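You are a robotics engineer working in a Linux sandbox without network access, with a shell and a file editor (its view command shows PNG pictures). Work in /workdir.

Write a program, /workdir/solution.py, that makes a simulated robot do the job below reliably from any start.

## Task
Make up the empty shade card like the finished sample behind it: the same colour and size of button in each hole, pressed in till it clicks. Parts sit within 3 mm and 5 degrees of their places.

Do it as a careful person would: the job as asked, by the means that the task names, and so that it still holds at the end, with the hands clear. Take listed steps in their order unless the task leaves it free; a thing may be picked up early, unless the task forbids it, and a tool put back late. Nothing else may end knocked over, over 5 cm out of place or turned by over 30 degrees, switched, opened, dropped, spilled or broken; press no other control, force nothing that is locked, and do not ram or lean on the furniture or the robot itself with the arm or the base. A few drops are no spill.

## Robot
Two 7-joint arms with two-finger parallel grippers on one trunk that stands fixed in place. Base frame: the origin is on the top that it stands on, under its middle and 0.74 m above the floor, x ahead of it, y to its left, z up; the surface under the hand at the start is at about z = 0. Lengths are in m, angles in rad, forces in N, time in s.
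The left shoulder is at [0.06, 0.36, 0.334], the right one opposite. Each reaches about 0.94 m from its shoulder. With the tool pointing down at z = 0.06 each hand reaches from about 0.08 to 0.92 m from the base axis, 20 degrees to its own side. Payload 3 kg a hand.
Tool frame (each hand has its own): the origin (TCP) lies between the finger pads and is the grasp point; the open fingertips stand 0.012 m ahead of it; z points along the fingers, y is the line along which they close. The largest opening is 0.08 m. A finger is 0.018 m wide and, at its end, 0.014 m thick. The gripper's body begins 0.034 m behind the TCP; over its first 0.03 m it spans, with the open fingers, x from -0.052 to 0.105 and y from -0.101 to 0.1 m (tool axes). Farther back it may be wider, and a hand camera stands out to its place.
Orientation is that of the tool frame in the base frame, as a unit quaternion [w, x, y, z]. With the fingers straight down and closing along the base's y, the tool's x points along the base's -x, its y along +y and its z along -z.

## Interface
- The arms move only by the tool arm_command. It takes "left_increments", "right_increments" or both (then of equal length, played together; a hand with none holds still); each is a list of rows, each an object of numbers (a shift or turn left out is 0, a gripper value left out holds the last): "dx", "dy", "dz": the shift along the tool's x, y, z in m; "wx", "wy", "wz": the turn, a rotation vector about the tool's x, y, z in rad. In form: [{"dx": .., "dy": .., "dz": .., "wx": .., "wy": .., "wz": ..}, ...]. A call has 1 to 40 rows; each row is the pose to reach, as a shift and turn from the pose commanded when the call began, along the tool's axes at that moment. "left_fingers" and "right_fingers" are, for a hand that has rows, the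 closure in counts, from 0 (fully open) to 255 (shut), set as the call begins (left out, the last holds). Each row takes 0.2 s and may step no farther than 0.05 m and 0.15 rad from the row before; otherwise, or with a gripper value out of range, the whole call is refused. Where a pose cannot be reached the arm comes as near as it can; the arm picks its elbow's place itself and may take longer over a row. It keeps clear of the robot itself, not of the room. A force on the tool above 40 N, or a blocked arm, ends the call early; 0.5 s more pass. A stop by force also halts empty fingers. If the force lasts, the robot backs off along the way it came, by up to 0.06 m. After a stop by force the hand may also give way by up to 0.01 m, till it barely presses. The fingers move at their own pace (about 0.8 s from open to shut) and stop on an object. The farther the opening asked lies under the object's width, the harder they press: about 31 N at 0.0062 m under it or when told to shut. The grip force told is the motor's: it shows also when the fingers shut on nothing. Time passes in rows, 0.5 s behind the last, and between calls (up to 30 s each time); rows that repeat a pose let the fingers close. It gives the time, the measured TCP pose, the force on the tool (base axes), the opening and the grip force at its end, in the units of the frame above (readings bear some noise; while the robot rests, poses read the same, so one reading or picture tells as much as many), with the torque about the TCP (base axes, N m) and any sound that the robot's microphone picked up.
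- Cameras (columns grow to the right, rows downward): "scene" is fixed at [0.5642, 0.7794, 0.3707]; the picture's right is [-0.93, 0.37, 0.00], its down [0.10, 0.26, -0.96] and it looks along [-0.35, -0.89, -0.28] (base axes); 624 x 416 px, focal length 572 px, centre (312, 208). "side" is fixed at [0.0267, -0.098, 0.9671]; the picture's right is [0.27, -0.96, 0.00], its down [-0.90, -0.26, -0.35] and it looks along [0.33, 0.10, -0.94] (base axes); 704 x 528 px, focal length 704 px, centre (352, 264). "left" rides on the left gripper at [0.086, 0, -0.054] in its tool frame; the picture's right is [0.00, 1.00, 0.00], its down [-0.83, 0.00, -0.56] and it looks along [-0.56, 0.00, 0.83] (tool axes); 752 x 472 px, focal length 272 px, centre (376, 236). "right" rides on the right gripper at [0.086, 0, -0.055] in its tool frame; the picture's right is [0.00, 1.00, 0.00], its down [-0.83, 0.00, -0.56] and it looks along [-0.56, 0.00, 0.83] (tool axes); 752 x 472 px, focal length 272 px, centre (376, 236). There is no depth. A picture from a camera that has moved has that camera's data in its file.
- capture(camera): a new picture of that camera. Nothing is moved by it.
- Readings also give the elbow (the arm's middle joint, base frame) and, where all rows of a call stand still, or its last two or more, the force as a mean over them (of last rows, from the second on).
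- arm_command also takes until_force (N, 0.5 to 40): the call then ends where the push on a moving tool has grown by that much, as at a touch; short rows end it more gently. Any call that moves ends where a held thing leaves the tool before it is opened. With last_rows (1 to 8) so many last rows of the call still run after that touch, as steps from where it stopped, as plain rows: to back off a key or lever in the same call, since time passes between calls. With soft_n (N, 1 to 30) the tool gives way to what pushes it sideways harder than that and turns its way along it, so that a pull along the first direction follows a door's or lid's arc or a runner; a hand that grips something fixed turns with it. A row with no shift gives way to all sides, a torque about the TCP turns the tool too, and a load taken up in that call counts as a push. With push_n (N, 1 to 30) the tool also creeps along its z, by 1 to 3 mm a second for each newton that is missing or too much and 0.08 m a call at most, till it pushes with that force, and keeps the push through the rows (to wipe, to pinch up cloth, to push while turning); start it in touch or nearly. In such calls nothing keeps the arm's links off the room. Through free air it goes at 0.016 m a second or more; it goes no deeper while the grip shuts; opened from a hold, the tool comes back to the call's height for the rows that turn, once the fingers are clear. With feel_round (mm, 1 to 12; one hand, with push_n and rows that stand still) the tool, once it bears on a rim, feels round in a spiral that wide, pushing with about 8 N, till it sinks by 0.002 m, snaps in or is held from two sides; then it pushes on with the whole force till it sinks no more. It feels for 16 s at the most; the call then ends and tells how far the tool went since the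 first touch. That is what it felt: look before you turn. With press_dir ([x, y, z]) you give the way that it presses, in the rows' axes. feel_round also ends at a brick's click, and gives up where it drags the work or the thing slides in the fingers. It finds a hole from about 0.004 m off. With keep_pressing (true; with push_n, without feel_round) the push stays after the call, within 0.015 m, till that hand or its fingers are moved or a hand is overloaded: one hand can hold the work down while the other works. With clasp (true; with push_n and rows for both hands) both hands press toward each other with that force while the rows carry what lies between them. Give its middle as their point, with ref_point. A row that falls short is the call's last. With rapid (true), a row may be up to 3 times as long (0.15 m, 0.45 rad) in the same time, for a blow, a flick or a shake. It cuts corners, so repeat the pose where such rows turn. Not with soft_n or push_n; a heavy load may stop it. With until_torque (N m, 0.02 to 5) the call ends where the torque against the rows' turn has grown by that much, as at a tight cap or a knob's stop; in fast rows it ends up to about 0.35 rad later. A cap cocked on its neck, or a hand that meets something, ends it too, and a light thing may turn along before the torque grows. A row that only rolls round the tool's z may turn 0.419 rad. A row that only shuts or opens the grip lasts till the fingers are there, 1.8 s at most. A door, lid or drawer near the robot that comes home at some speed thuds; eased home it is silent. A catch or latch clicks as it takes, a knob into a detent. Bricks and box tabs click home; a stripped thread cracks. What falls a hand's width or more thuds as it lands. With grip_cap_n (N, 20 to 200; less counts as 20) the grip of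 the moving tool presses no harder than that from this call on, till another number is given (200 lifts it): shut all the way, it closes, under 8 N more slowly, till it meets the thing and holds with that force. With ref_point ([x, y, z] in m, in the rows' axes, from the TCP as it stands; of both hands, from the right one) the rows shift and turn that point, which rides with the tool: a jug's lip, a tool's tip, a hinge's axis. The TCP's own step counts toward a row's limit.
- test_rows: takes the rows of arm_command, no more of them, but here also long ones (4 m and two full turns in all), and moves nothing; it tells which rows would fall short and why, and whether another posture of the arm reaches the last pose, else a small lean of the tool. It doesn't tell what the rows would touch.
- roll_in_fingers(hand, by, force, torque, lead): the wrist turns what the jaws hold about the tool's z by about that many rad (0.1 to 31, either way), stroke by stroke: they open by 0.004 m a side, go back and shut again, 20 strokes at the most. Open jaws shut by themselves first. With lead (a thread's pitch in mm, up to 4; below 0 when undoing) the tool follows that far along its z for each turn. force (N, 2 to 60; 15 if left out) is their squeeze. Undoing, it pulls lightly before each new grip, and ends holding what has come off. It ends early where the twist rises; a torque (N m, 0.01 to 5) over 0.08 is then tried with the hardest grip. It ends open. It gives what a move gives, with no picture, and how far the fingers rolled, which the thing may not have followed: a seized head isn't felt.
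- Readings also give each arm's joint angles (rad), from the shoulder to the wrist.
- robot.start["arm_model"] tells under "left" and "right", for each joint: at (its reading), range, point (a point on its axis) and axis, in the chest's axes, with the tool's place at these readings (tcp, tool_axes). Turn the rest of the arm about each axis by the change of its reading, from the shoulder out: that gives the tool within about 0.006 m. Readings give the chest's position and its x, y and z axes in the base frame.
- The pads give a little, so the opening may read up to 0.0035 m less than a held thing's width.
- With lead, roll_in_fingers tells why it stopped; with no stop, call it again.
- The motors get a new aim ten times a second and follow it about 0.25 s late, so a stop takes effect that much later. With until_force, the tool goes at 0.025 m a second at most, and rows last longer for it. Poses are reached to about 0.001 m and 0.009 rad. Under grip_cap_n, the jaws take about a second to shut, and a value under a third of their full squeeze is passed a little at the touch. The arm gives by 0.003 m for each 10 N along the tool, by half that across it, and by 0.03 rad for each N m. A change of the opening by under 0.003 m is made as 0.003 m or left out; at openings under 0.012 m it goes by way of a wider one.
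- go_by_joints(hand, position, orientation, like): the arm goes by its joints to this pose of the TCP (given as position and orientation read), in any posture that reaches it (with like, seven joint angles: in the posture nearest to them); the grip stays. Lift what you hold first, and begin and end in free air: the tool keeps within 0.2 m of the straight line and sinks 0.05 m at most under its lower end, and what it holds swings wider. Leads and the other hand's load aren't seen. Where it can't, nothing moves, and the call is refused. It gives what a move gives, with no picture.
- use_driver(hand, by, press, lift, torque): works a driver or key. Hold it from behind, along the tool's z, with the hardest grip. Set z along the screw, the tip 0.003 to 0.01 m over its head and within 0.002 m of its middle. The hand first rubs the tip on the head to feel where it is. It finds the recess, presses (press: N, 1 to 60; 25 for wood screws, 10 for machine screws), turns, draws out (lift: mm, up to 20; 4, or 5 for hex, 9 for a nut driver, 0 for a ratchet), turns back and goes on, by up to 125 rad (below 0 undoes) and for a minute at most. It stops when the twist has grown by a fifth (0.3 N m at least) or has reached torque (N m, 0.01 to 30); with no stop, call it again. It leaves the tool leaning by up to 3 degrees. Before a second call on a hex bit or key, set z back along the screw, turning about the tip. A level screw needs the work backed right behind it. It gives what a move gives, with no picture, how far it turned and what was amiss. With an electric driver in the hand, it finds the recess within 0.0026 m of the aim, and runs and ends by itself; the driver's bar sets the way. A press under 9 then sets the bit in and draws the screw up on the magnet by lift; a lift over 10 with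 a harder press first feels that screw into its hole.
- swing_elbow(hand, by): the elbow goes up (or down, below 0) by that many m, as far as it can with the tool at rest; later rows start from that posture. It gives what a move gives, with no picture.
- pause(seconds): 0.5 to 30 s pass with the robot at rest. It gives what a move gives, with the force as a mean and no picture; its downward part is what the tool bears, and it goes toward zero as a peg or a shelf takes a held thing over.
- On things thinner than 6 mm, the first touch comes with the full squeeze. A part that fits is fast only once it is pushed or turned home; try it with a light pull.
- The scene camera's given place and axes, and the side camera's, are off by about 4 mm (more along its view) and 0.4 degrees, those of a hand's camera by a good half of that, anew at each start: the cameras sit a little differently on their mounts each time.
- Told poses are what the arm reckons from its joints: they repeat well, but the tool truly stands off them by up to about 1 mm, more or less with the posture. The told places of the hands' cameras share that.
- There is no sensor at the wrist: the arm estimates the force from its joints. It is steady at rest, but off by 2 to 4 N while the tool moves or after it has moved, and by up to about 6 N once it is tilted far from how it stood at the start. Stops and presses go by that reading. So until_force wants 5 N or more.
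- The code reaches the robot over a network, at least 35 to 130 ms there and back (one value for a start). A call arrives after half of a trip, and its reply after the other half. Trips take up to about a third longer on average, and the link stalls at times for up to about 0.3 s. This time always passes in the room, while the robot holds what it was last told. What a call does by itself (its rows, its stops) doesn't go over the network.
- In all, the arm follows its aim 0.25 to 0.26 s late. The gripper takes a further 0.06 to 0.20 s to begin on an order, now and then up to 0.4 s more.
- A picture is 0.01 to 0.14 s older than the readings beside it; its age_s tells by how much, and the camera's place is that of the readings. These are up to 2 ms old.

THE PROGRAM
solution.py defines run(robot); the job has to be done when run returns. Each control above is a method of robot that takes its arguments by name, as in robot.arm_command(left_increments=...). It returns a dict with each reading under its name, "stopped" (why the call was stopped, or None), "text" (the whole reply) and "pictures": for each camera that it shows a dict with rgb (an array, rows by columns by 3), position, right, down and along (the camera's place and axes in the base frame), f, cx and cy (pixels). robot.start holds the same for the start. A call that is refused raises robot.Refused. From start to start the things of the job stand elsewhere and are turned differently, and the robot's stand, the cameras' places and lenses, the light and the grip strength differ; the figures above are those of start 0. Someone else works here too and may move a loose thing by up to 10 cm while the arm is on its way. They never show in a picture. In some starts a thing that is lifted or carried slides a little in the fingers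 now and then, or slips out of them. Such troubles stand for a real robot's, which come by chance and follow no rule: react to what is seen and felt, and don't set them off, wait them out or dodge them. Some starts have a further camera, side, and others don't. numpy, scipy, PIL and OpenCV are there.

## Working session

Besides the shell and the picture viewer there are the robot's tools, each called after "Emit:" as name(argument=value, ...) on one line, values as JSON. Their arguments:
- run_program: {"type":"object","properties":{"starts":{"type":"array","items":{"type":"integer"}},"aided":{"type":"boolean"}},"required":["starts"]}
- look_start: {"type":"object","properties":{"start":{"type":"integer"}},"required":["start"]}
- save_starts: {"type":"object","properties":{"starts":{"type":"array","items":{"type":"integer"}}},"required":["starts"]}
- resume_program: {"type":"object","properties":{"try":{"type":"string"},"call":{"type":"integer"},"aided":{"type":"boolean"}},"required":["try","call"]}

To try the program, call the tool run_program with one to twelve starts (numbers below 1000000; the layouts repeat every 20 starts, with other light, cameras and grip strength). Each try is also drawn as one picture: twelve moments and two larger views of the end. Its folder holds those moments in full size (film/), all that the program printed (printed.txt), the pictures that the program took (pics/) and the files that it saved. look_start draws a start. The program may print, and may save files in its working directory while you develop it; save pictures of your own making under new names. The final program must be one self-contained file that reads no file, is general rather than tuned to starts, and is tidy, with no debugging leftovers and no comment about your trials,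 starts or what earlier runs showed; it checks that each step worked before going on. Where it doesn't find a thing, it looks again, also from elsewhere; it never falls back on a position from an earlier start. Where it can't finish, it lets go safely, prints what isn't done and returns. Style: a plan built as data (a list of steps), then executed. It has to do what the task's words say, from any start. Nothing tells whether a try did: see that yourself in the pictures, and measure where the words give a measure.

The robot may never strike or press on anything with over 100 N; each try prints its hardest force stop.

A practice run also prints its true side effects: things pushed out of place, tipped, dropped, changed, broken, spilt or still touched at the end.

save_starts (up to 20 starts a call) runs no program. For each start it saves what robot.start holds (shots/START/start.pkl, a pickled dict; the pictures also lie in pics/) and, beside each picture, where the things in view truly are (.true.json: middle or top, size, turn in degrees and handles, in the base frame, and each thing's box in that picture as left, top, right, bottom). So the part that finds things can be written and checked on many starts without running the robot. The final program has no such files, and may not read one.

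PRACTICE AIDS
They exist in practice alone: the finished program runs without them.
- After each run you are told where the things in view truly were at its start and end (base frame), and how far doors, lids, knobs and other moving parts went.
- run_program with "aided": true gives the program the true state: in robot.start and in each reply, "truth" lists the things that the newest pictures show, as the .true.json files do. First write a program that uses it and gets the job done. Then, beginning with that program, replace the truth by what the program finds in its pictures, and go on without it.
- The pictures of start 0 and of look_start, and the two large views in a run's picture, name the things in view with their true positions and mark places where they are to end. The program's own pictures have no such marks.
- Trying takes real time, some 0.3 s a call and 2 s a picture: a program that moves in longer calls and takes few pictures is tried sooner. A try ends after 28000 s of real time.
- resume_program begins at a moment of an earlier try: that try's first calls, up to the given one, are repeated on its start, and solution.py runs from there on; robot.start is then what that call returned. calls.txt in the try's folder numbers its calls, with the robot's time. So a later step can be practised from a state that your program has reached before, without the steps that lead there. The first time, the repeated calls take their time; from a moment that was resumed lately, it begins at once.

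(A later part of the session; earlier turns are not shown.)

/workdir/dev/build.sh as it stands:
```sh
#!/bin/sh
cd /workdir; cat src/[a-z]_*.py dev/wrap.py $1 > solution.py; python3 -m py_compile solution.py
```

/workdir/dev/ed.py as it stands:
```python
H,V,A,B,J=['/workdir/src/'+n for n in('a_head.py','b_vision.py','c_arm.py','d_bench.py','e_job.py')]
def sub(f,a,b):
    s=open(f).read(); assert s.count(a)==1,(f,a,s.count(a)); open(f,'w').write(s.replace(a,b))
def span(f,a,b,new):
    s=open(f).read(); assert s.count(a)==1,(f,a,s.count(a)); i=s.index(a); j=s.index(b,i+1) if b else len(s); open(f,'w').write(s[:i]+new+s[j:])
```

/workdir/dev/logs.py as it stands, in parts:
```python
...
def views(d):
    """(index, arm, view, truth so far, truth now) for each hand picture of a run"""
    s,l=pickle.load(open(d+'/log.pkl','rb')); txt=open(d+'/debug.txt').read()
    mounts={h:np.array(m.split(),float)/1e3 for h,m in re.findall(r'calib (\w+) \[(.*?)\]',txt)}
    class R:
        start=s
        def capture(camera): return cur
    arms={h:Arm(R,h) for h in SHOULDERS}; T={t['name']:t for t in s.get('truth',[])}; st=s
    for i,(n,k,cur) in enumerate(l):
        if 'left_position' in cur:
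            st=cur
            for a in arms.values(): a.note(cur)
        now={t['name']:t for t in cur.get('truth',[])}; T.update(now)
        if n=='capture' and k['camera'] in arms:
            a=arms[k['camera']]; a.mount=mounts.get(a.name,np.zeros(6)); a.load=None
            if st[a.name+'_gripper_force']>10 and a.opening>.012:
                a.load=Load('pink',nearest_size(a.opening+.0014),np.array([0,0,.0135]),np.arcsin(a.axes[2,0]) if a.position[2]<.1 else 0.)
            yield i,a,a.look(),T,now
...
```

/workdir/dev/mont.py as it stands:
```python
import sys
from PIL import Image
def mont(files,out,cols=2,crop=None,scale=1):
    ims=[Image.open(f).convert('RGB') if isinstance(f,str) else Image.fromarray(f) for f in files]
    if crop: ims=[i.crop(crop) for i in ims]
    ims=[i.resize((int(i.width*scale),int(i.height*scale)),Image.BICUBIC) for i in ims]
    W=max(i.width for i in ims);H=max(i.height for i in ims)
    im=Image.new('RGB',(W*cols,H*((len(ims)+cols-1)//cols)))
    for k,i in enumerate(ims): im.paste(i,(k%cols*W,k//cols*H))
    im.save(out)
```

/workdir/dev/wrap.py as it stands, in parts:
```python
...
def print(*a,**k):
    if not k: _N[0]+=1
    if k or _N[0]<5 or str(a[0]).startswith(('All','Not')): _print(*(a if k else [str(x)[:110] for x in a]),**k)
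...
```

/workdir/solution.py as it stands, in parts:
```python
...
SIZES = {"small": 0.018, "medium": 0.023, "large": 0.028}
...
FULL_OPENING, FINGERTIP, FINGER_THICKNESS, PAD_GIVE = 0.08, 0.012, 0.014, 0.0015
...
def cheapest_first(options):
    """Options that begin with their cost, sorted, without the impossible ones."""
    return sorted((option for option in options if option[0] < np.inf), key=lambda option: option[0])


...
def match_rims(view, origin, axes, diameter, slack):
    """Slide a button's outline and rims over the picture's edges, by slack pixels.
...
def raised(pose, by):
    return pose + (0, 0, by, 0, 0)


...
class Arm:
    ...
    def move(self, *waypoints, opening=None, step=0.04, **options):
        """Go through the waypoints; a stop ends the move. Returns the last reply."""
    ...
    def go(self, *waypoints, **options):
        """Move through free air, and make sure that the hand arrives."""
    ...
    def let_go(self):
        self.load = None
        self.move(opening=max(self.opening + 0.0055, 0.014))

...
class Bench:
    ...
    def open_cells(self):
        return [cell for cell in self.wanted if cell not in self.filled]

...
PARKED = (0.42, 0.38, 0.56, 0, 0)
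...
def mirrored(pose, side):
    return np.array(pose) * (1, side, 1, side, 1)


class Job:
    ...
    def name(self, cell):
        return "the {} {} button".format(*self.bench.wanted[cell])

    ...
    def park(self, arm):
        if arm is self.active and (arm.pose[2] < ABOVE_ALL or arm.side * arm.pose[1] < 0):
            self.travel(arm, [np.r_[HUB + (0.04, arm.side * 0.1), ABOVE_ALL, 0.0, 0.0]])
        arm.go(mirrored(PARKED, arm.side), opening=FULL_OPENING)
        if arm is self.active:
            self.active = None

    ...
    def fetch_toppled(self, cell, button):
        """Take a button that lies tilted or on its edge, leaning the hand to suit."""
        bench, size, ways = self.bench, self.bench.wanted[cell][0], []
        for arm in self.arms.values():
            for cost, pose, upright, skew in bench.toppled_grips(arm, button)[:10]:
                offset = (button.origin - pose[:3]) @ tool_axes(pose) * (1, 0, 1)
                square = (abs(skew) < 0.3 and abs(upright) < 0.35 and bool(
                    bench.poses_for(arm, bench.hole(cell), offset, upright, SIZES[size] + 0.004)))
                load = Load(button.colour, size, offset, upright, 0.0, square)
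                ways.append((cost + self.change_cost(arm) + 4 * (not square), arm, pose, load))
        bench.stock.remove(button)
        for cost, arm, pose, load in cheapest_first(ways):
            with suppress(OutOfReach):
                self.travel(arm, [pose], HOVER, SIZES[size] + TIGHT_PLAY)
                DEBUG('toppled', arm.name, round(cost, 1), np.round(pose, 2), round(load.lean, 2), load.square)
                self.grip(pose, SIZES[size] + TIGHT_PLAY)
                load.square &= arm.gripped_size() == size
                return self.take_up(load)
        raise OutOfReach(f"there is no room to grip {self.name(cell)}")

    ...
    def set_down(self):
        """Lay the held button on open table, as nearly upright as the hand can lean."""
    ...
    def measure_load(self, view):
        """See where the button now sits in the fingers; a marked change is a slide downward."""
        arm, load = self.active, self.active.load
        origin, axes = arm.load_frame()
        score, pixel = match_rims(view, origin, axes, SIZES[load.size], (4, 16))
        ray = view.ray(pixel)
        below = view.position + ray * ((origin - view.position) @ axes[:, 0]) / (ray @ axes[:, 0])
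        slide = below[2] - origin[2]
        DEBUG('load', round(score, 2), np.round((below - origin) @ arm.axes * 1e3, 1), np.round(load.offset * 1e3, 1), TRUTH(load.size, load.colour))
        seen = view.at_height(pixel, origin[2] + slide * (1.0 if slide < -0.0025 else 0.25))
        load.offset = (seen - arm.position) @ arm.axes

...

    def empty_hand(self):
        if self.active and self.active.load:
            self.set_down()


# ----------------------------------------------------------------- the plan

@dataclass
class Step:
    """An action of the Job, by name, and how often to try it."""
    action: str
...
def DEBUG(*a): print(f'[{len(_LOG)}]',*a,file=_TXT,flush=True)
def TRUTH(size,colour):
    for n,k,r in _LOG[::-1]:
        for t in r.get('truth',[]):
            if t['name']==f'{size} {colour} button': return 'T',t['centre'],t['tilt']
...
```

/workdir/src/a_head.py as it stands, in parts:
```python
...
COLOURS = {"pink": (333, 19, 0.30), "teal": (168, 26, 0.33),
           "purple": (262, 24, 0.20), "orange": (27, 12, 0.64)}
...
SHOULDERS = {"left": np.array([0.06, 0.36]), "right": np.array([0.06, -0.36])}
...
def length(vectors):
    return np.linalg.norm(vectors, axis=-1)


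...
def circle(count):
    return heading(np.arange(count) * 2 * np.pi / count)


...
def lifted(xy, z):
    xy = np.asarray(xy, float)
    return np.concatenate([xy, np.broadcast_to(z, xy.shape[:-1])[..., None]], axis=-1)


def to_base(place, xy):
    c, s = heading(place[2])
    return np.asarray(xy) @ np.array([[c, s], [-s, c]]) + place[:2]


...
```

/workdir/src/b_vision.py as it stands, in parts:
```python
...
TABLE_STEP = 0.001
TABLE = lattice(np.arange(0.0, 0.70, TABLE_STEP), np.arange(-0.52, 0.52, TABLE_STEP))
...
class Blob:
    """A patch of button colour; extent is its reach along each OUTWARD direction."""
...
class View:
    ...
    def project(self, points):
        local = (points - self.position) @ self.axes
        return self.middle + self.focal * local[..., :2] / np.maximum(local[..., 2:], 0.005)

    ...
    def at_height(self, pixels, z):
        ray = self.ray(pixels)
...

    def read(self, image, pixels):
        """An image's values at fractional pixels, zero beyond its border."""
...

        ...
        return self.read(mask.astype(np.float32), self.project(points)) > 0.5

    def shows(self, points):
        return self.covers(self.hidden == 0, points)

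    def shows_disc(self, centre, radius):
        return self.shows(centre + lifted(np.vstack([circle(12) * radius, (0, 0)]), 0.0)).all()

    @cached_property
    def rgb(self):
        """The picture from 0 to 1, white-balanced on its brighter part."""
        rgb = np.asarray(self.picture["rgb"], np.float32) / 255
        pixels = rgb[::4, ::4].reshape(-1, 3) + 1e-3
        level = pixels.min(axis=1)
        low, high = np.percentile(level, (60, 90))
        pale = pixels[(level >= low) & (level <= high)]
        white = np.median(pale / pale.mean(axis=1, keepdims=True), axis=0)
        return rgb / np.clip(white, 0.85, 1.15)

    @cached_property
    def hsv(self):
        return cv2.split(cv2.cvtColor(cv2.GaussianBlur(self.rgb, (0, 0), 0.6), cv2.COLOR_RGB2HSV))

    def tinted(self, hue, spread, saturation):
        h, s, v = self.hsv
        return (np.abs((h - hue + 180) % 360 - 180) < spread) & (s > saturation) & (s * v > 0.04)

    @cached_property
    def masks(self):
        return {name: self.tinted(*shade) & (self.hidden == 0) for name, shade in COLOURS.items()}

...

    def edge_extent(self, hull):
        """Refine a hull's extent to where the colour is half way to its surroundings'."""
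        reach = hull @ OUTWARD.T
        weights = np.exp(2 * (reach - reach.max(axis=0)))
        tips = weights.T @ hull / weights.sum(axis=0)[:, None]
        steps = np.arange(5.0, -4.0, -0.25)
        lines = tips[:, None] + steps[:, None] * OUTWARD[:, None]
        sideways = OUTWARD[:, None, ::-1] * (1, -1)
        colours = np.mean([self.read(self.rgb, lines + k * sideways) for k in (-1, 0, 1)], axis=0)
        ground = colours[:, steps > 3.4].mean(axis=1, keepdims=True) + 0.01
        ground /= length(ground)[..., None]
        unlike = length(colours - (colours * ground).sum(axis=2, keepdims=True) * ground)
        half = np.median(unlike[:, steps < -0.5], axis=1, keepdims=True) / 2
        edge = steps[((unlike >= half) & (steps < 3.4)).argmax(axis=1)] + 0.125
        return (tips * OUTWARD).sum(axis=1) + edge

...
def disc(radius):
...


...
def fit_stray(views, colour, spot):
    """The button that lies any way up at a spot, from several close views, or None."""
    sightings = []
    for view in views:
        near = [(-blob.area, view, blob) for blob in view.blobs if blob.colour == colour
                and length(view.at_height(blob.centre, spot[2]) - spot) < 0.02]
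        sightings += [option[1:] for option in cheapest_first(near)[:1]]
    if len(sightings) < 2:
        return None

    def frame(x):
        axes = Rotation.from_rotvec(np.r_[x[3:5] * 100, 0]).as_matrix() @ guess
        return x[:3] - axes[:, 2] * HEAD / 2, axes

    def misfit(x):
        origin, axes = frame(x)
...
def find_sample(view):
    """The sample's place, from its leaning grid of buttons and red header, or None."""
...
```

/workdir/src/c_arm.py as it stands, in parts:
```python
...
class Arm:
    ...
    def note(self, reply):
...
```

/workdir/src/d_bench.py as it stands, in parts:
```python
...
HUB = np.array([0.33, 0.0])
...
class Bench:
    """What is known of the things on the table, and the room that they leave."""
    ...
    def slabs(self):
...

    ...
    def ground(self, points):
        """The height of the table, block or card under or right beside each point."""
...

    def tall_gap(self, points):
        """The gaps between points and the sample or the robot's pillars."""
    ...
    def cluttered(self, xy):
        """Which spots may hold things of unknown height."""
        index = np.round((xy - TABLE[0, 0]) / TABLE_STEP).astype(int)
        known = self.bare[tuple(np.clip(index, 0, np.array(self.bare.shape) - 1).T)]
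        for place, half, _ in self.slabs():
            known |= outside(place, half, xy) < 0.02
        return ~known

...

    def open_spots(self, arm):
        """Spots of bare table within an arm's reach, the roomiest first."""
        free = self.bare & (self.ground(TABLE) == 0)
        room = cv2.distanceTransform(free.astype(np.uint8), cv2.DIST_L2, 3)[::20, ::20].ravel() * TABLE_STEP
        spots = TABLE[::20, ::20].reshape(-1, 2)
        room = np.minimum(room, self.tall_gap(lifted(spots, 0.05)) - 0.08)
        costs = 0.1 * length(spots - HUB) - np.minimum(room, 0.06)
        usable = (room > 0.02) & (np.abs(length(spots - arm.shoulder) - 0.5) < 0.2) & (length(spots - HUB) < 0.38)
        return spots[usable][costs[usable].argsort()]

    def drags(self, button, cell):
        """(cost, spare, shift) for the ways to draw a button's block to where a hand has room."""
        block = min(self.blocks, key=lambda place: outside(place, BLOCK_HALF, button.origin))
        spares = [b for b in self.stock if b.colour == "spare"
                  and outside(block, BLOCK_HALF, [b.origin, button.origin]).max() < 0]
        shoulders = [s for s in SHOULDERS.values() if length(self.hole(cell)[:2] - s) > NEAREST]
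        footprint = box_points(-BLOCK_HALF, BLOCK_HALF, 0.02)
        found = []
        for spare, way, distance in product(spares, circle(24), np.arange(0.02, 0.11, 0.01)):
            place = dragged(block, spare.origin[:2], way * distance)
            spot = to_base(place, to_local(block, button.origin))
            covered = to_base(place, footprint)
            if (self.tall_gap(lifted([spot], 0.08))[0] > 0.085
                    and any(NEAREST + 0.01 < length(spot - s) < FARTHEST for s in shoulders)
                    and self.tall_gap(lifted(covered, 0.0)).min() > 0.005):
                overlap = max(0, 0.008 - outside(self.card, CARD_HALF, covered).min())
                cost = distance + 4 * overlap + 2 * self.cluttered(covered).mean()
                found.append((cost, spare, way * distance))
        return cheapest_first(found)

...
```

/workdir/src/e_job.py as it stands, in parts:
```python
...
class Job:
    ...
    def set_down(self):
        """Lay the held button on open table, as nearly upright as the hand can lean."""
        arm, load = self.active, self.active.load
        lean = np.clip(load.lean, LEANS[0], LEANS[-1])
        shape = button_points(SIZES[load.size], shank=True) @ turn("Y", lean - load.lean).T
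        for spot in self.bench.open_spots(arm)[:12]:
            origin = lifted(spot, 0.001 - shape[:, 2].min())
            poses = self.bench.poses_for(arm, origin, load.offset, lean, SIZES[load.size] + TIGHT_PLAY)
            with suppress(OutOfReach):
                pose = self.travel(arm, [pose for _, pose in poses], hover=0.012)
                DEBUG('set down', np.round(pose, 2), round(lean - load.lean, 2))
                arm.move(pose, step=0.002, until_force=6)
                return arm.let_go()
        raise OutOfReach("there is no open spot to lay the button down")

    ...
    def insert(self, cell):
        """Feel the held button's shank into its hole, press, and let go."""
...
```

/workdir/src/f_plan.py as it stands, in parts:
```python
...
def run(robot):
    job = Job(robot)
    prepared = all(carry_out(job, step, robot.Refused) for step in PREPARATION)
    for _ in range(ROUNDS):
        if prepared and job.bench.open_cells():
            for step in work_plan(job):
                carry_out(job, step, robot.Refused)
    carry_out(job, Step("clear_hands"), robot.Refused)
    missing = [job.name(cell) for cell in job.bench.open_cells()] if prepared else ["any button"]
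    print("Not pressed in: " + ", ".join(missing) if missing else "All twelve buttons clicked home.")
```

```bash
cd /workdir && sed -i 's/Arm(R,h) for h/Arm(R,h,[]) for h/; s/if a.position\[2\]<.1 else 0.)/if a.position[2]<.1 else 0.,a.opening)/' dev/logs.py && cat > dev/d3.py <<'E'
exec(open('/workdir/dev/logs.py').read())
ims=[]
for run,lo,hi,spot in (('runs/013_start93',1294,1303,(0.298,-0.123,0.023)),('runs/013_start81',400,409,(0.392,-0.189,0.02))):
    for i,a,v,T,now in views(run):
        if i>hi: break
        if i>=lo:
            u,w=v.project(np.array(spot)).astype(int)
            im=np.pad(v.picture['rgb'],((60,60),(60,60),(0,0)))[w:w+120,u:u+120].copy()
            m=np.pad(v.masks['orange'],60)[w:w+120,u:u+120]
            im2=im.copy(); im2[m]=(0,0,255)
            ims+=[im,im2]; print(i,u,w,[(b.colour,np.round(b.centre),b.area) for b in v.blobs if b.colour=='orange'])
mont(ims,'/tmp/o.png',6,scale=2)
E
python3 dev/d3.py
```

```text
1296 252 206 [('orange', array([225., 269.]), 620.0), ('orange', array([259., 199.]), 523.5), ('orange', array([290., 125.]), 3293.0), ('orange', array([100.,  34.]), 57.0)]
1299 366 106 [('orange', array([245., 408.]), 1127.5), ('orange', array([311., 198.]), 740.0), ('orange', array([ 72., 123.]), 65.5), ('orange', array([370., 102.]), 2822.5), ('orange', array([126.,   9.]), 42.0), ('orange', array([433.,  15.]), 1980.0)]
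1302 485 206 [('orange', array([328., 431.]), 881.5), ('orange', array([419., 269.]), 527.5), ('orange', array([490., 203.]), 1419.0), ('orange', array([ 98., 127.]), 56.5), ('orange', array([559., 123.]), 3827.0)]
402 246 212 [('orange', array([ 54., 454.]), 159.0), ('orange', array([ 40., 407.]), 290.0), ('orange', array([284., 389.]), 1374.0), ('orange', array([251., 213.]), 1624.0), ('orange', array([  7., 189.]), 39.0), ('orange', array([32., 85.]), 315.5)]
405 371 98 [('orange', array([ 73., 437.]), 144.5), ('orange', array([ 12., 391.]), 367.0), ('orange', array([ 69., 378.]), 383.5), ('orange', array([339., 351.]), 2481.0), ('orange', array([221., 152.]), 92.0), ('orange', array([374.,  97.]), 2463.0), ('orange', array([63., 65.]), 278.5)]
408 495 210 [('orange', array([101., 413.]), 42.0), ('orange', array([412., 387.]), 2030.5), ('orange', array([500., 211.]), 1509.5), ('orange', array([106., 108.]), 139.0)]
```

View /tmp/o.png

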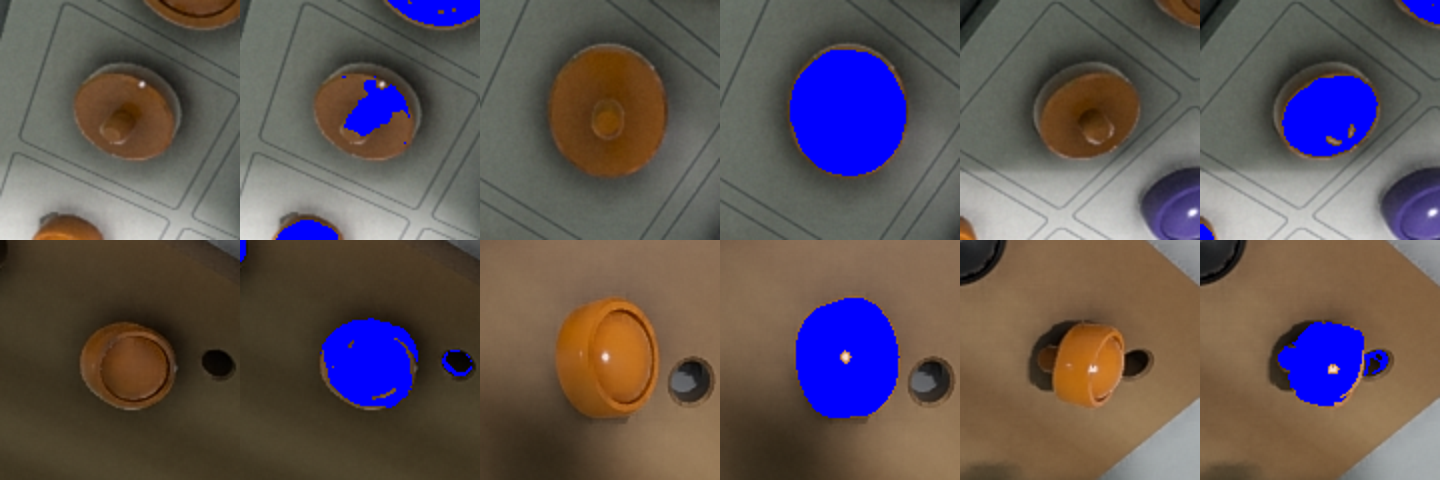

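```bash
cd /workdir && grep -E '^\[(409|431|454)\]' runs/013_start81/debug.txt | cut -c1-120; cat dev/d2.py
```

```text
[409]    option 1.64 1.29 [0.24 0.42 0.19] 13 2.56 18.4
[409]    option 1.29 1.29 [] 167 -0.58 18.4
[409]    option 1.65 1.29 [0.23 0.42 0.19] 13 2.58 18.4
[409]    option 1.59 1.59 [] 127 -0.78 18.5
[409]    option 1.68 1.29 [0.22 0.42 0.17] 13 2.57 18.4
[409]    option 1.45 1.45 [] 156 2.36 18.5
[409]    option 2.16 1.58 [0.05 0.17] 43 -2.93 18.2
[409]    option 1.29 1.29 [] 140 -2.19 18.3
[409]    option 2.14 1.55 [0.05 0.16] 34 -2.41 18.2
[409]    option 1.48 1.48 [] 124 -1.33 18.4
[409] stray [ 0.394 -0.189  0.012] (array([ 0.3929, -0.188 ,  0.0225]), 167, np.float64(-0.58), np.float64(0.0184)) ('T'
[431]    option 1.94 1.55 [0.33 0.34 0.15] 4 3.02 18.5
[431]    option 1.55 1.55 [] 176 -0.12 18.5
[431]    option 1.94 1.55 [0.33 0.34 0.15] 4 3.06 18.5
[431]    option 1.84 1.84 [] 126 -0.41 18.8
[431]    option 1.94 1.55 [0.33 0.33 0.15] 4 3.04 18.5
[431]    option 2.29 1.66 [0.13 0.22 0.22] 44 2.08 18.5
[431]    option 1.94 1.55 [0.33 0.34 0.15] 4 3.02 18.5
[431]    option 1.55 1.55 [] 176 -0.12 18.5
[431]    option 1.95 1.55 [0.33 0.32 0.15] 4 3.05 18.5
[431]    option 1.61 1.61 [] 129 -1.4 18.5
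[431] stray [ 0.395 -0.191  0.008] (array([ 0.3939, -0.1883,  0.022 ]), 176, np.float64(-0.12), np.float64(0.0185)) ('T'
[454]    option 1.58 1.43 [0.39 0.45 0.21] 7 2.93 18.4
[454]    option 1.43 1.43 [] 173 -0.21 18.4
[454]    option 1.59 1.43 [0.38 0.45 0.2 ] 7 2.95 18.4
[454]    option 1.85 1.85 [] 126 -0.15 18.4
[454]    option 1.86 1.51 [0.31 0.3  0.24] 35 2.29 18.2
[454]    option 1.92 1.52 [0.29 0.28 0.24] 40 2.3 18.3
[454]    option 1.87 1.51 [0.29 0.3  0.25] 32 2.37 18.2
[454]    option 1.44 1.44 [] 158 -3.08 18.3
[454]    option 2.19 1.73 [0.09 0.25] 30 -1.61 18.4
[454]    option 1.31 1.31 [] 137 -2.03 18.3
[454] stray [ 0.392 -0.188  0.016] (array([ 0.3924, -0.1853,  0.0213]), 137, np.float64(-2.03), np.float64(0.0183)) ('T'
exec(open('dev/logs.py').read())
OPT=[]
def DEBUG(*a): OPT.append(a[1:])
for d in sorted(glob.glob('runs/011*')):
    D=[eval(x.split('DROP')[1]) for x in open(d+'/debug.txt') if 'DROP' in x]
    if not D: continue
    VS={i:(v,now) for i,a,v,T,now in views(d)}
    for x in D:
        vs=[VS[i][0] for i in range(x['first'],x['last']) if i in VS]; t=x['truth']; OPT.clear(); t0=time.time()
        b=fit_stray(vs,x['name'].split()[1],np.array(t['centre'])+(.002,-.002,.005))
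        if b is None: print(x['name'],None); continue
        O=sorted(OPT,key=lambda o:o[0]); alt=[o for o in O if abs(o[3]-O[0][3])>15][:1]
        print(d[-2:],x['name'][:-7],t['tilt'],np.round((b.origin+b.axis*.0015-t['centre'])*1e3,1),*O[0],'|',*(alt[0][:4] if alt else ''),'%.1fs'%(time.time()-t0))
```

```bash
cd /workdir && mkdir -p bak/v4 && cp src/* bak/v4/ && python3 - <<'E'
import sys; sys.path.insert(0,'dev')
from ed import *
span(V,'''    @cached_property
    def blobs(self):''','    def edge_extent','''    @cached_property
    def blobs(self):
        return [blob for colour, mask in self.masks.items() for blob in self.patches(colour, mask)]

    def patches(self, colour, mask):
        mask = cv2.morphologyEx(mask.astype(np.uint8), cv2.MORPH_OPEN, disc(1))
        mask = cv2.morphologyEx(mask, cv2.MORPH_CLOSE, disc(2))
        for outline in cv2.findContours(mask, cv2.RETR_EXTERNAL, cv2.CHAIN_APPROX_NONE)[0]:
            hull = cv2.convexHull(outline)
            m = cv2.moments(hull)
            if m["m00"] > 30 and cv2.contourArea(outline) > 0.45 * m["m00"]:
                centre = np.array([m["m10"], m["m01"]]) / m["m00"]
                yield Blob(colour, centre, self.edge_extent(hull[:, 0]), m["m00"])

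''')
span(V,'''    sightings = []
    for view in views:
        near = [(-blob.area''','    if len(sightings) < 2','''    hue, spread, saturation = COLOURS[colour]
    sightings = []
    for view in views:
        # Shade dulls a colour, so a paler patch counts too while it is no larger than a button.
        masks = [view.tinted(hue, spread, least) & (view.hidden == 0) for least in {saturation, 0.38}]
        largest = (0.03 * view.focal / ((spot - view.position) @ view.axes[:, 2])) ** 2
        near = [blob for mask in masks for blob in view.patches(colour, mask)
                if blob.area < largest and length(view.at_height(blob.centre, spot[2]) - spot) < 0.02]
        if near:
            sightings.append((view, max(near, key=lambda blob: blob.area)))
''')
span(B,'''    def open_spots(self, arm):''','    def drags','''    def open_spots(self, arm):
        """Spots of bare table within an arm's reach; first those where the hand can lean any way."""
        free = self.bare & (self.ground(TABLE) == 0)
        room = cv2.distanceTransform(free.astype(np.uint8), cv2.DIST_L2, 3)[::20, ::20].ravel() * TABLE_STEP
        spots = TABLE[::20, ::20].reshape(-1, 2)
        headroom, reach = self.tall_gap(lifted(spots, 0.05)), np.abs(length(spots - arm.shoulder) - 0.48)
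        costs = 0.1 * (length(spots - HUB) + reach) - 2 * np.minimum(room, 0.04) - np.minimum(headroom, 0.2)
        usable = (room > 0.018) & (headroom > 0.1) & (reach < 0.2) & (length(spots - HUB) < 0.38)
        return spots[usable][costs[usable].argsort()]

''')
E
cat dev/layouts.py | head -60; python3 dev/d2.py | cut -c1-110 | head -50
```

```text
import json,glob,pickle,sys
sys.path.insert(0,'/workdir/dev')
src=''.join(open(f).read() for f in sorted(glob.glob('/workdir/src/[a-z]_*.py')))
def DEBUG(*a): pass
exec(src)
LB={'large teal':(-.084,.029),'medium orange':(-.028,.029),'large purple':(.028,.029),'small purple':(.084,.029),'medium pink':(-.084,-.029),'medium black':(-.028,-.029),'large pink':(.028,-.029),'medium purple':(.084,-.029)}
RB={'medium teal':(-.084,.029),'large black':(-.028,.029),'small black':(.028,.029),'small pink':(.084,.029),'small teal':(-.084,-.029),'large orange':(-.028,-.029),'small orange':(.028,-.029)}
def layout(s):
    th={}
    for f in glob.glob(f'/workdir/shots/{s}/**/*.true.json',recursive=True):
        j=json.load(open(f))
        for t in (j if isinstance(j,list) else j.get('things',j)): th[t['name']]=t
    class R: start=pickle.load(open(f'/workdir/shots/{s}/start.pkl','rb'))
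    job=Job(R); b=job.bench
    c=th['empty shade card']; b.card=np.r_[c['centre'][:2],np.radians(c['yaw'])]
    c=th.get('finished sample card',dict(centre=[.58,-.04],yaw=-90)); b.sample=np.r_[c['centre'][:2],np.radians(c['yaw'])]
    b.sample[:2]=to_base(b.sample,(0,-.0115))
    for L in (LB,RB):
        k=[n for n in L if n+' button' in th]
        p=fit_place(np.array([L[n] for n in k]),np.array([th[n+' button']['centre'][:2] for n in k])); b.blocks.append(p)
        for n,xy in L.items():
            z,c=n.split(); b.stock.append(Button(c.replace('black','spare'),SIZES[z if c!='black' else 'large'],lifted(to_base(p,xy),BLOCK_TOP)))
    b.wanted={4*r+c:(z,k) for r,z in enumerate(SIZES) for c,k in enumerate(COLOURS)}
    b.bare[:]=True; b.bare[(TABLE[...,1]<-.355)&(TABLE[...,0]>.2)]=False
    return job
if __name__=='__main__':
  for s in range(20):
    job=layout(s); b=job.bench; out=[]
    for cell,kind in b.wanted.items():
        bt=[x for x in b.stock if x.kind==kind][0]
        w=job.ways_to_take(bt,cell)
        if not w:
            off=np.array([0,0,.013])
            out.append((kind,np.round(bt.origin[:2],2).tolist(),'take',[a for a,arm in job.arms.items() if b.poses_for(arm,bt.origin,off,0,.04)],'put',[a for a,arm in job.arms.items() if b.poses_for(arm,b.hole(cell),off,0,.03)]))
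    print(s,out)
    import time
    for cell,kind in b.wanted.items():
        bt=[x for x in b.stock if x.kind==kind][0]
        if min(length(bt.origin[:2]-s) for s in SHOULDERS.values())<.17:
            t=time.time(); d=b.drags(bt,cell); print('   ',kind,round(time.time()-t,1),[(round(c,3),np.round(sp.origin[:2],2).tolist(),np.round(sh,3).tolist()) for c,sp,sh in d[:1]])
84 large pink 30 [ 0.2 -0.8 -0.8] -0.63 0.3 [0.61 0.83 0.69] 29 2.53 28.0 | 0.3 0.3 [] 152 0.8s
84 medium teal 36 [ 0.3 -0.3 -1.4] 0.27 0.86 [0.57 0.65 0.56] 30 1.09 22.5 | 0.86 0.86 [] 151 1.0s
84 medium pink 0 [ 0.2 -0.3 -0.4] -0.25 0.32 [0.51 0.61 0.65] 9 2.23 23.1 | 0.32 0.32 [] 171 1.1s
84 small orange 0 [ 0.1 -0.4 -2.4] 0.99 1.33 [0.56 0.58] 11 -0.08 19.5 | 1.35 1.35 [] 172 0.7s
84 small purple 0 [-0.1 -0.7 -0.8] -0.93 0.38 [0.78 0.8  0.93] 2 -1.85 18.2 | 0.03 0.55 [0.51 0.52 0.69] 39 0.
84 small teal 0 [ 0.5 -0.5 -1. ] -1.0 0.44 [0.79 0.91 0.94] 4 1.28 17.9 | 0.06 0.59 [0.47 0.58 0.67] 33 0.9s
84 small pink 0 [-0.3 -1.1 -1. ] -0.16 0.3 [0.55 0.71] 7 1.91 18.5 | 0.3 0.3 [] 173 0.5s
84 large teal 30 [ 1.  -0.4 -0.5] 0.08 0.7 [0.67 0.75] 29 0.66 28.1 | 0.84 0.84 [] 152 0.6s
84 medium orange 41 [ 0.6  0.4 -2. ] 0.29 0.56 [0.43 0.63] 36 1.35 23.0 | 0.88 0.88 [] 151 0.8s
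92 large pink 32 [ 0.4  0.  -0. ] -0.55 0.25 [0.6  0.84 0.57] 33 2.01 27.6 | 0.25 0.25 [] 147 0.8s
92 medium teal 0 [ 0.7 -0.  -0.6] -0.44 0.31 [0.64 0.66 0.64] 7 1.84 22.5 | -0.19 0.42 [0.53 0.61 0.69] 30 0.9
92 small orange 0 [ 0.3 -0.5 -1.8] -0.48 0.38 [0.63 0.75 0.69] 7 2.0 18.3 | 0.38 0.38 [] 173 1.1s
92 small purple 0 [0.1 0.1 0.5] 0.01 0.6 [0.61 0.6  0.58] 5 2.22 17.8 | 0.49 0.72 [0.55 0.47 0.41] 41 0.7s
small teal button None
92 small pink 0 [ 0.9  0.4 -0.5] -0.62 0.29 [0.75 0.74 0.62] 6 2.45 18.1 | 0.29 0.29 [] 174 0.9s
92 large teal 180 [1.5 1.  1.7] 1.2 1.2 [] 166 -1.61 26.5 | 2.01 1.2 [0.15 0.17 0.07] 14 0.9s
92 medium orange 36 [ 0.9 -0.7 -0.2] -0.17 0.48 [0.73 0.52 0.6 ] 33 -1.23 22.9 | 0.48 0.48 [] 147 0.8s
medium pink button None
93 medium purple 0 [ 0.3 -0.1 -0.6] -0.44 0.24 [0.56 0.63 0.7 ] 5 2.22 22.9 | 0.24 0.24 [] 175 0.8s
small orange button None
93 small purple 44 [ 0.2 -0.  -0.9] -0.29 0.34 [0.53 0.61 0.7 ] 41 1.41 18.3 | 0.62 0.62 [] 115 0.9s
93 small teal 180 [-1.   0.8  1.4] 0.72 0.72 [] 146 -0.28 16.7 | 0.83 0.83 [] 117 1.1s
93 small pink 0 [-0.2  0.5 -0.6] -0.45 0.3 [0.56 0.73 0.66] 3 1.76 18.3 | 0.3 0.3 [] 175 1.5s
93 large purple 30 [-1.4  0.5 -0.4] -0.58 0.41 [0.87 0.62 0.69] 27 -2.14 27.6 | 0.41 0.41 [] 153 1.3s
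93 large teal 90 [-0.8 -0.8  0.1] 0.83 0.83 [] 94 1.95 27.3 | 1.66 1.52 [0.26] 75 0.7s
93 medium orange 0 [-0.6  0.7 -1.3] -0.27 0.35 [0.56 0.55 0.71] 5 -2.13 23.2 | 0.35 0.35 [] 175 1.2s
```

```bash
cd /workdir && cat > dev/d4.py <<'E'
exec(open('/workdir/dev/logs.py').read())
for d in sorted(glob.glob('runs/011*')):
    D=[eval(x.split('DROP')[1]) for x in open(d+'/debug.txt') if 'DROP' in x]
    for x in D:
        if (d[-2:],x['name']) in (('92','small teal button'),('93','medium pink button'),('93','small orange button')): print(d,x['name'],x['first'],x['last'],x['truth']['centre'],x['truth']['tilt'])
for run,lo,hi,spot in (('runs/013_start93',1294,1303,(0.298,-0.123,0.023)),('runs/013_start81',400,409,(0.392,-0.189,0.02))):
    vs=[]
    for i,a,v,T,now in views(run):
        if i>hi: break
        if i>=lo: vs.append(v)
    b=fit_stray(vs,'orange',np.array(spot)); print(b,b and np.degrees(b.tilt))
E
python3 dev/d4.py
```

```text
runs/011_start92 small teal button 171 180 [0.334, -0.152, 0.009] 0
runs/011_start93 small orange button 117 132 [0.525, -0.365, 0.009] 90
Button(colour='orange', diameter=np.float64(0.022291790664093224), origin=array([ 0.29714253, -0.12218558,  0.02596227]), measured=False, axis=array([-0.16660558, -0.14472152, -0.9753452 ])) 167.25074764234728
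Button(colour='orange', diameter=np.float64(0.018423861534670117), origin=array([ 0.39271298, -0.18781959,  0.02398802]), measured=False, axis=array([ 0.18424352, -0.12026578, -0.97549499])) 167.2896947183987
```

```bash
cd /workdir && sed 's#/workdir/src/#/workdir/bak/v4/#' dev/logs.py > /tmp/logs_old.py && sed "s#dev/logs.py#/tmp/logs_old.py#" dev/d2.py > /tmp/d2old.py && python3 /tmp/d2old.py | grep -E "None|orange" | cut -c1-110; cat > dev/d5.py <<'E'
exec(open('/workdir/dev/logs.py').read())
ims=[]
for run in ('runs/013_start93','runs/013_start81','runs/010_start65','runs/010_start66','runs/010_start69','runs/010_start60'):
    b=Bench(); k=0
    for i,a,v,T,now in views(run):
        if i>45: break
        if v.position[2]>0.28 and a.axes[2,0]>0.2: b.note(v)
        if b.sample is None and 4<i<12: b.sample=find_sample(v)
    im=np.dstack([b.bare*255,b.bare*255,(b.ground(TABLE)>0)*255]).astype(np.uint8)
    for h,c in (('left',(255,0,0)),('right',(0,160,0))):
        class arm: shoulder=SHOULDERS[h]
        sp=b.open_spots(arm); print(run,h,np.round(sp[:3],2).tolist(),np.round(b.tall_gap(lifted(sp[:3],.05)),2))
        for s in sp[:3]:
            p=((s-TABLE[0,0])/TABLE_STEP).astype(int); cv2.circle(im,(int(p[1]),int(p[0])),12 if h=='left' else 7,c,-1)
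    ims.append(im[::-1,::-1].copy())
mont(ims,'/tmp/o.png',3,scale=.45)
E
python3 dev/d5.py
```

```text
84 small orange 0 [ 0.1 -0.4 -2.4] 0.99 1.33 [0.56 0.58] 11 -0.08 19.5 | 1.35 1.35 [] 172 0.9s
84 medium orange 41 [ 0.7  0.6 -2.1] 0.64 0.89 [0.65] 37 1.24 22.2 | 1.27 1.27 [] 149 0.6s
92 small orange 0 [ 0.1 -0.5 -2.4] -0.43 0.7 [0.7  0.8  0.82] 3 0.19 17.8 | 0.33 0.69 [0.51 0.47 0.58] 24 0.9s
small teal button None
92 medium orange 36 [ 0.2 -0.4 -1. ] -0.27 0.62 [0.91 0.51 0.66] 34 -0.95 22.1 | 0.69 0.69 [] 150 0.8s
medium pink button None
small orange button None
93 medium orange 0 [-1.3  1.  -1.1] 0.13 0.57 [0.46 0.47 0.7 ] 18 -0.48 22.7 | 0.58 0.58 [] 165 0.8s
runs/013_start93 left [[0.48, 0.34], [0.46, 0.34], [0.26, 0.1]] [0.2 0.2 0.2]
runs/013_start93 right [[0.26, 0.1], [0.54, -0.3], [0.52, -0.3]] [0.2  0.21 0.21]
runs/013_start81 left [[0.24, -0.1], [0.24, -0.08], [0.26, -0.12]] [0.18 0.17 0.21]
runs/013_start81 right [[0.24, -0.1], [0.58, -0.28], [0.6, -0.26]] [0.18 0.2  0.19]
runs/010_start65 left [[0.52, 0.26], [0.5, 0.26], [0.54, 0.26]] [0.2  0.2  0.21]
runs/010_start65 right [[0.32, 0.26], [0.28, 0.06], [0.36, 0.24]] [0.18 0.18 0.17]
runs/010_start66 left [[0.52, 0.24], [0.54, 0.22], [0.52, 0.26]] [0.23 0.21 0.25]
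runs/010_start66 right [[0.24, 0.12], [0.26, 0.12], [0.22, 0.14]] [0.19 0.2  0.18]
runs/010_start69 left [[0.54, 0.3], [0.52, 0.3], [0.5, 0.3]] [0.21 0.21 0.21]
runs/010_start69 right [[0.46, -0.34], [0.46, -0.32], [0.46, -0.3]] [0.21 0.19 0.17]
runs/010_start60 left [[0.3, 0.12], [0.28, 0.12], [0.26, 0.12]] [0.21 0.22 0.2 ]
runs/010_start60 right [[0.28, 0.12], [0.26, 0.12], [0.3, 0.12]] [0.22 0.2  0.21]
```

View /tmp/o.png

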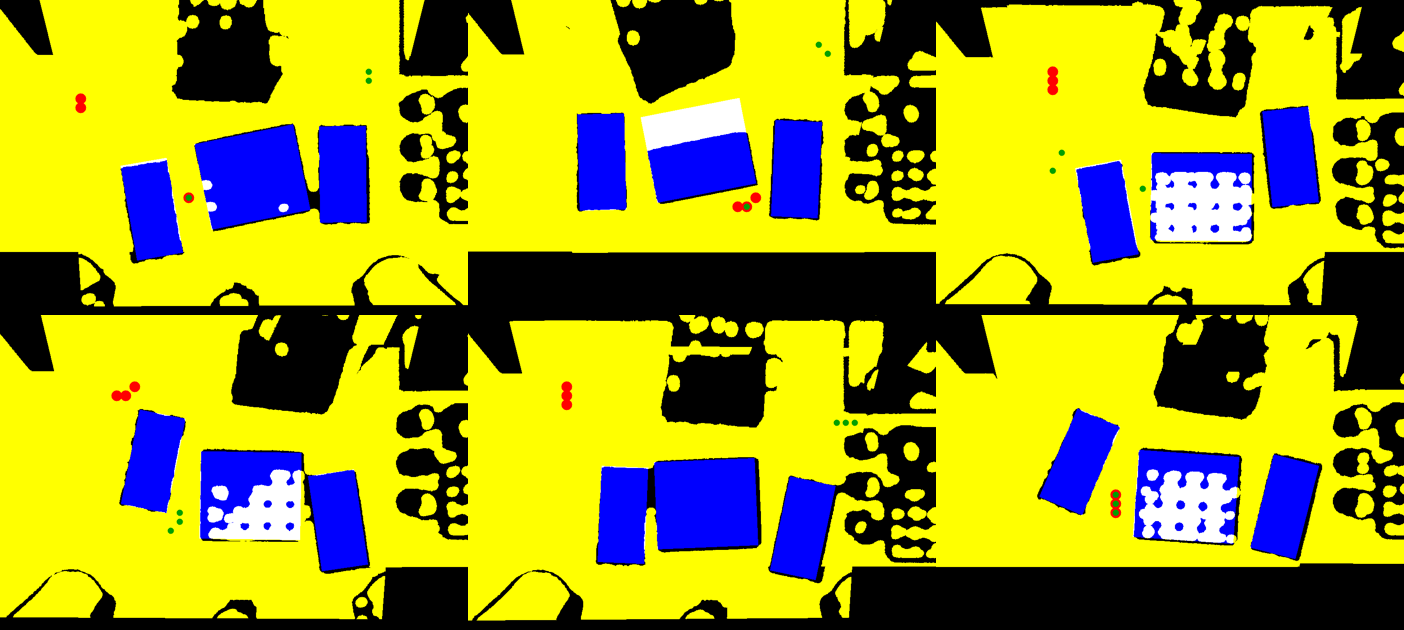

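```bash
cd /workdir && python3 - <<'E'
import sys; sys.path.insert(0,'dev')
from ed import *
span(B,'''    def open_spots(self, arm):''','    def drags','''    def open_spots(self, arm):
        """Spots of bare table within an arm's reach; first those where the hand can lean any way."""
        def room_in(free):
            distances = cv2.distanceTransform(free.astype(np.uint8), cv2.DIST_L2, 3)
            return distances[::30, ::30].ravel() * TABLE_STEP

        spots = TABLE[::30, ::30].reshape(-1, 2)
        room = room_in(self.bare & (self.ground(TABLE) == 0))
        headroom = np.minimum(self.tall_gap(lifted(spots, 0.05)), room_in(~self.cluttered(TABLE)) + 0.08)
        reach = np.abs(length(spots - arm.shoulder) - 0.5)
        costs = 0.1 * (length(spots - HUB) + reach) - 2 * np.minimum(room, 0.05) - np.minimum(headroom, 0.2)
        usable = (room > 0.018) & (headroom > 0.1) & (reach < 0.22) & (length(spots - HUB) < 0.38)
        return spots[usable][costs[usable].argsort()]

''')
span(B,'''        index = np.round((xy - TABLE[0, 0])''','''        for place, half, _ in self.slabs():
            known''','''        index = np.clip(np.round((xy - TABLE[0, 0]) / TABLE_STEP).astype(int), 0, np.array(self.bare.shape) - 1)
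        known = self.bare[index[..., 0], index[..., 1]]
''')
sub(J,'open_spots(arm)[:12]','open_spots(arm)[:25]')
E
python3 dev/d5.py
```

```text
runs/013_start93 left [[0.45, 0.35], [0.42, 0.35], [0.39, 0.35]] [0.21 0.21 0.21]
runs/013_start93 right [[0.51, -0.28], [0.27, 0.11], [0.51, -0.25]] [0.2  0.2  0.17]
runs/013_start81 left [[0.45, 0.35], [0.42, 0.35], [0.39, 0.35]] [0.21 0.22 0.23]
runs/013_start81 right [[0.24, -0.1], [0.63, -0.22], [0.21, 0.11]] [0.18 0.16 0.15]
runs/010_start65 left [[0.54, 0.26], [0.51, 0.26], [0.48, 0.26]] [0.21 0.2  0.2 ]
runs/010_start65 right [[0.36, 0.29], [0.42, 0.26], [0.39, 0.26]] [0.21 0.19 0.19]
runs/010_start66 left [[0.54, 0.23], [0.54, 0.26], [0.51, 0.26]] [0.22 0.25 0.25]
runs/010_start66 right [[0.27, 0.11], [0.36, 0.29], [0.21, 0.14]] [0.21 0.21 0.17]
runs/010_start69 left [[0.51, 0.29], [0.54, 0.29], [0.48, 0.29]] [0.2 0.2 0.2]
runs/010_start69 right [[0.36, 0.29], [0.33, 0.29], [0.42, 0.26]] [0.19 0.18 0.17]
runs/010_start60 left [[0.54, 0.26], [0.54, 0.23], [0.51, 0.26]] [0.23 0.2  0.22]
runs/010_start60 right [[0.27, 0.14], [0.24, 0.14], [0.3, 0.11]] [0.21 0.19 0.2 ]
```

```bash
cd /workdir && cat > dev/d6.py <<'E'
exec(open('/workdir/dev/logs.py').read())
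for run in sorted(glob.glob('runs/010*'))+sorted(glob.glob('runs/009*')):
    out=[]; ref=None
    for i,a,v,T,now in views(run):
        over=v.position[2]>0.28 and a.axes[2,0]>0.2
        if over or 4<i<11:
            t=time.time(); p=find_sample(v); 
            c=T['finished sample card']; tr=np.r_[c['centre'][:2],np.radians(c['yaw'])]; tr[:2]=to_base(tr,(0,-.0115))
            out.append(('o' if over else 's')+(str(np.round((p-tr)*[1e3,1e3,57]).astype(int).tolist()) if p is not None else 'None')+'%.1f'%(time.time()-t))
    print(run[-2:],*out)
E
python3 dev/d6.py
```

```text
60 oNone0.3 s[-1, 0, 0]0.1 s[-1, 1, 0]0.1 oNone0.3 oNone0.1 oNone0.1 oNone0.3
65 o[-5, 1, 2]0.2 s[-4, 1, 0]0.1 s[-4, 1, 0]0.1 o[-5, 0, 2]0.2 oNone0.1 o[-4, 2, 0]0.1 oNone0.1 o[-4, 0, 0]0.1 o[-4, 0, 0]0.2 o[-4, 0, 0]0.1
66 oNone0.3 s[-3, 2, 0]0.1 s[-3, 1, 0]0.1 oNone0.2 oNone0.1 oNone0.1 oNone0.1 oNone0.3 oNone0.3 oNone0.3
67 oNone0.3 s[-2, 0, 0]0.1 s[-1, 0, 0]0.1 oNone0.2 oNone0.1 oNone0.3 oNone0.3 oNone0.3
68 oNone0.2 s[-4, 0, 0]0.1 s[-4, 0, 0]0.1 oNone0.2 oNone0.1 oNone0.2 oNone0.2 oNone0.2
69 o[-4, -49, -1]0.2 s[-3, 1, 0]0.1 s[-4, 1, 0]0.1 o[-4, -49, -1]0.2 oNone0.1 oNone0.1 oNone0.1 o[-5, -49, -1]0.2
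78 oNone0.2 s[-4, -2, 0]0.1 s[-3, -2, 0]0.1 oNone0.2 oNone0.1 oNone0.1 oNone0.1 oNone0.2 oNone0.1 o[-2, 1, -1]0.1 oNone0.2 oNone0.1 oNone0.1 oNone0.2 oNone0.1 o[-2, 1, 0]0.1 oNone0.1 oNone0.1 oNone0.2 oNone0.1
42 oNone0.1 s[-4, 0, 0]0.1 s[-3, 0, 0]0.0 oNone0.1 oNone0.1 oNone0.1
43 oNone0.2 s[-4, -1, 0]0.1 s[-4, -1, 0]0.1 oNone0.1 oNone0.1Traceback (most recent call last):
  File "/workdir/dev/d6.py", line 8, in <module>
    c=T['finished sample card']; tr=np.r_[c['centre'][:2],np.radians(c['yaw'])]; tr[:2]=to_base(tr,(0,-.0115))
      ~^^^^^^^^^^^^^^^^^^^^^^^^
KeyError: 'finished sample card'
```

```bash
cd /workdir && python3 - <<'E'
import sys; sys.path.insert(0,'dev')
from ed import *
P='/workdir/src/f_plan.py'
sub(J,'''        arm.go(mirrored(PARKED, arm.side), opening=FULL_OPENING)''','''        arm.go(mirrored(PARKED, arm.side), opening=None if arm.load else FULL_OPENING)''')
span(J,'    def empty_hand(self):',None,'''    def empty_hand(self):
        """Lay down a button that is still held; where no open spot is found, right below the hand."""
        arm = self.active
        if arm and arm.load:
            try:
                self.set_down()
            except OutOfReach:
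                arm.move(raised(arm.pose, FINGERTIP - arm.pose[2]), step=0.004, until_force=6)
                arm.let_go()
''')
sub(J,'score, pixel = match_rims(view, origin, axes, SIZES[load.size], (4, 16))','_, pixel = match_rims(view, origin, axes, SIZES[load.size], (4, 16))')
sub(J,"DEBUG('load', round(score, 2),","DEBUG('load', round(_, 2),")
sub(J,'for cost, arm, pose, load in cheapest_first(ways):','for _, arm, pose, load in cheapest_first(ways):')
sub(J,"DEBUG('toppled', arm.name, round(cost, 1),","DEBUG('toppled', arm.name, round(_, 1),")
span(P,'    missing = [job.name',None,'''    missing = [job.name(cell) for cell in job.bench.open_cells()] if prepared else ["any button"]
    print("Not pressed in: " + ", ".join(missing) if missing else "All twelve buttons clicked home.")
    if job.drawn:
        print("Not put back: a block that was slid aside.")
''')
E
cat > dev/final.sh <<'E'
#!/bin/sh
cd /workdir; cat src/[a-z]_*.py | grep -v '^ *DEBUG(' > solution.py; python3 -m py_compile solution.py; grep -n -E "DEBUG|TRUTH|truth|open\(" solution.py; wc -l solution.py; awk 'length>112' solution.py | wc -l
E
sh dev/final.sh; python3 -m pyflakes solution.py; sh dev/build.sh; cat dev/moves.py; ls runs/010_start60
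```

```text
1522 solution.py
1
"""print truth changes in a run's log"""
import pickle,sys,numpy as np
for d in sys.argv[1:]:
    s,l=pickle.load(open(d+'/log.pkl','rb'))
    print('==',d,len(l))
    last={t['name']:t for t in s.get('truth',[])}; first=dict(last)
    for i,(n,k,r) in enumerate(l):
        if n!='capture': continue
        for t in r.get('truth',[]):
            if t['name']=='button block': t=dict(t,name='block '+'RL'[t['centre'][1]>-0.04])
            p=last.get(t['name'])
            key='centre' if 'centre' in t else 'top'
            if p is not None and key in p:
                dd=np.array(t[key])-p[key]
                isb='button' in t['name'] and 'block' not in t['name']
                normal=isb and t.get('tilt',0)<4 and (t[key][2]>0.04 or abs(t[key][2]-0.016)<0.0005)
                if (np.linalg.norm(dd)>0.005 or abs(t.get('tilt',0)-p.get('tilt',0))>3) and not normal:
                    print(i,t['name'],p[key],'->',t[key],'yaw',p.get('yaw'),t.get('yaw'),'tilt',t.get('tilt'))
            last[t['name']]=t
calls.txt
debug.txt
film
film.png
log.pkl
pics
printed.txt
solution.py
python3.13: No module named pyflakes
```

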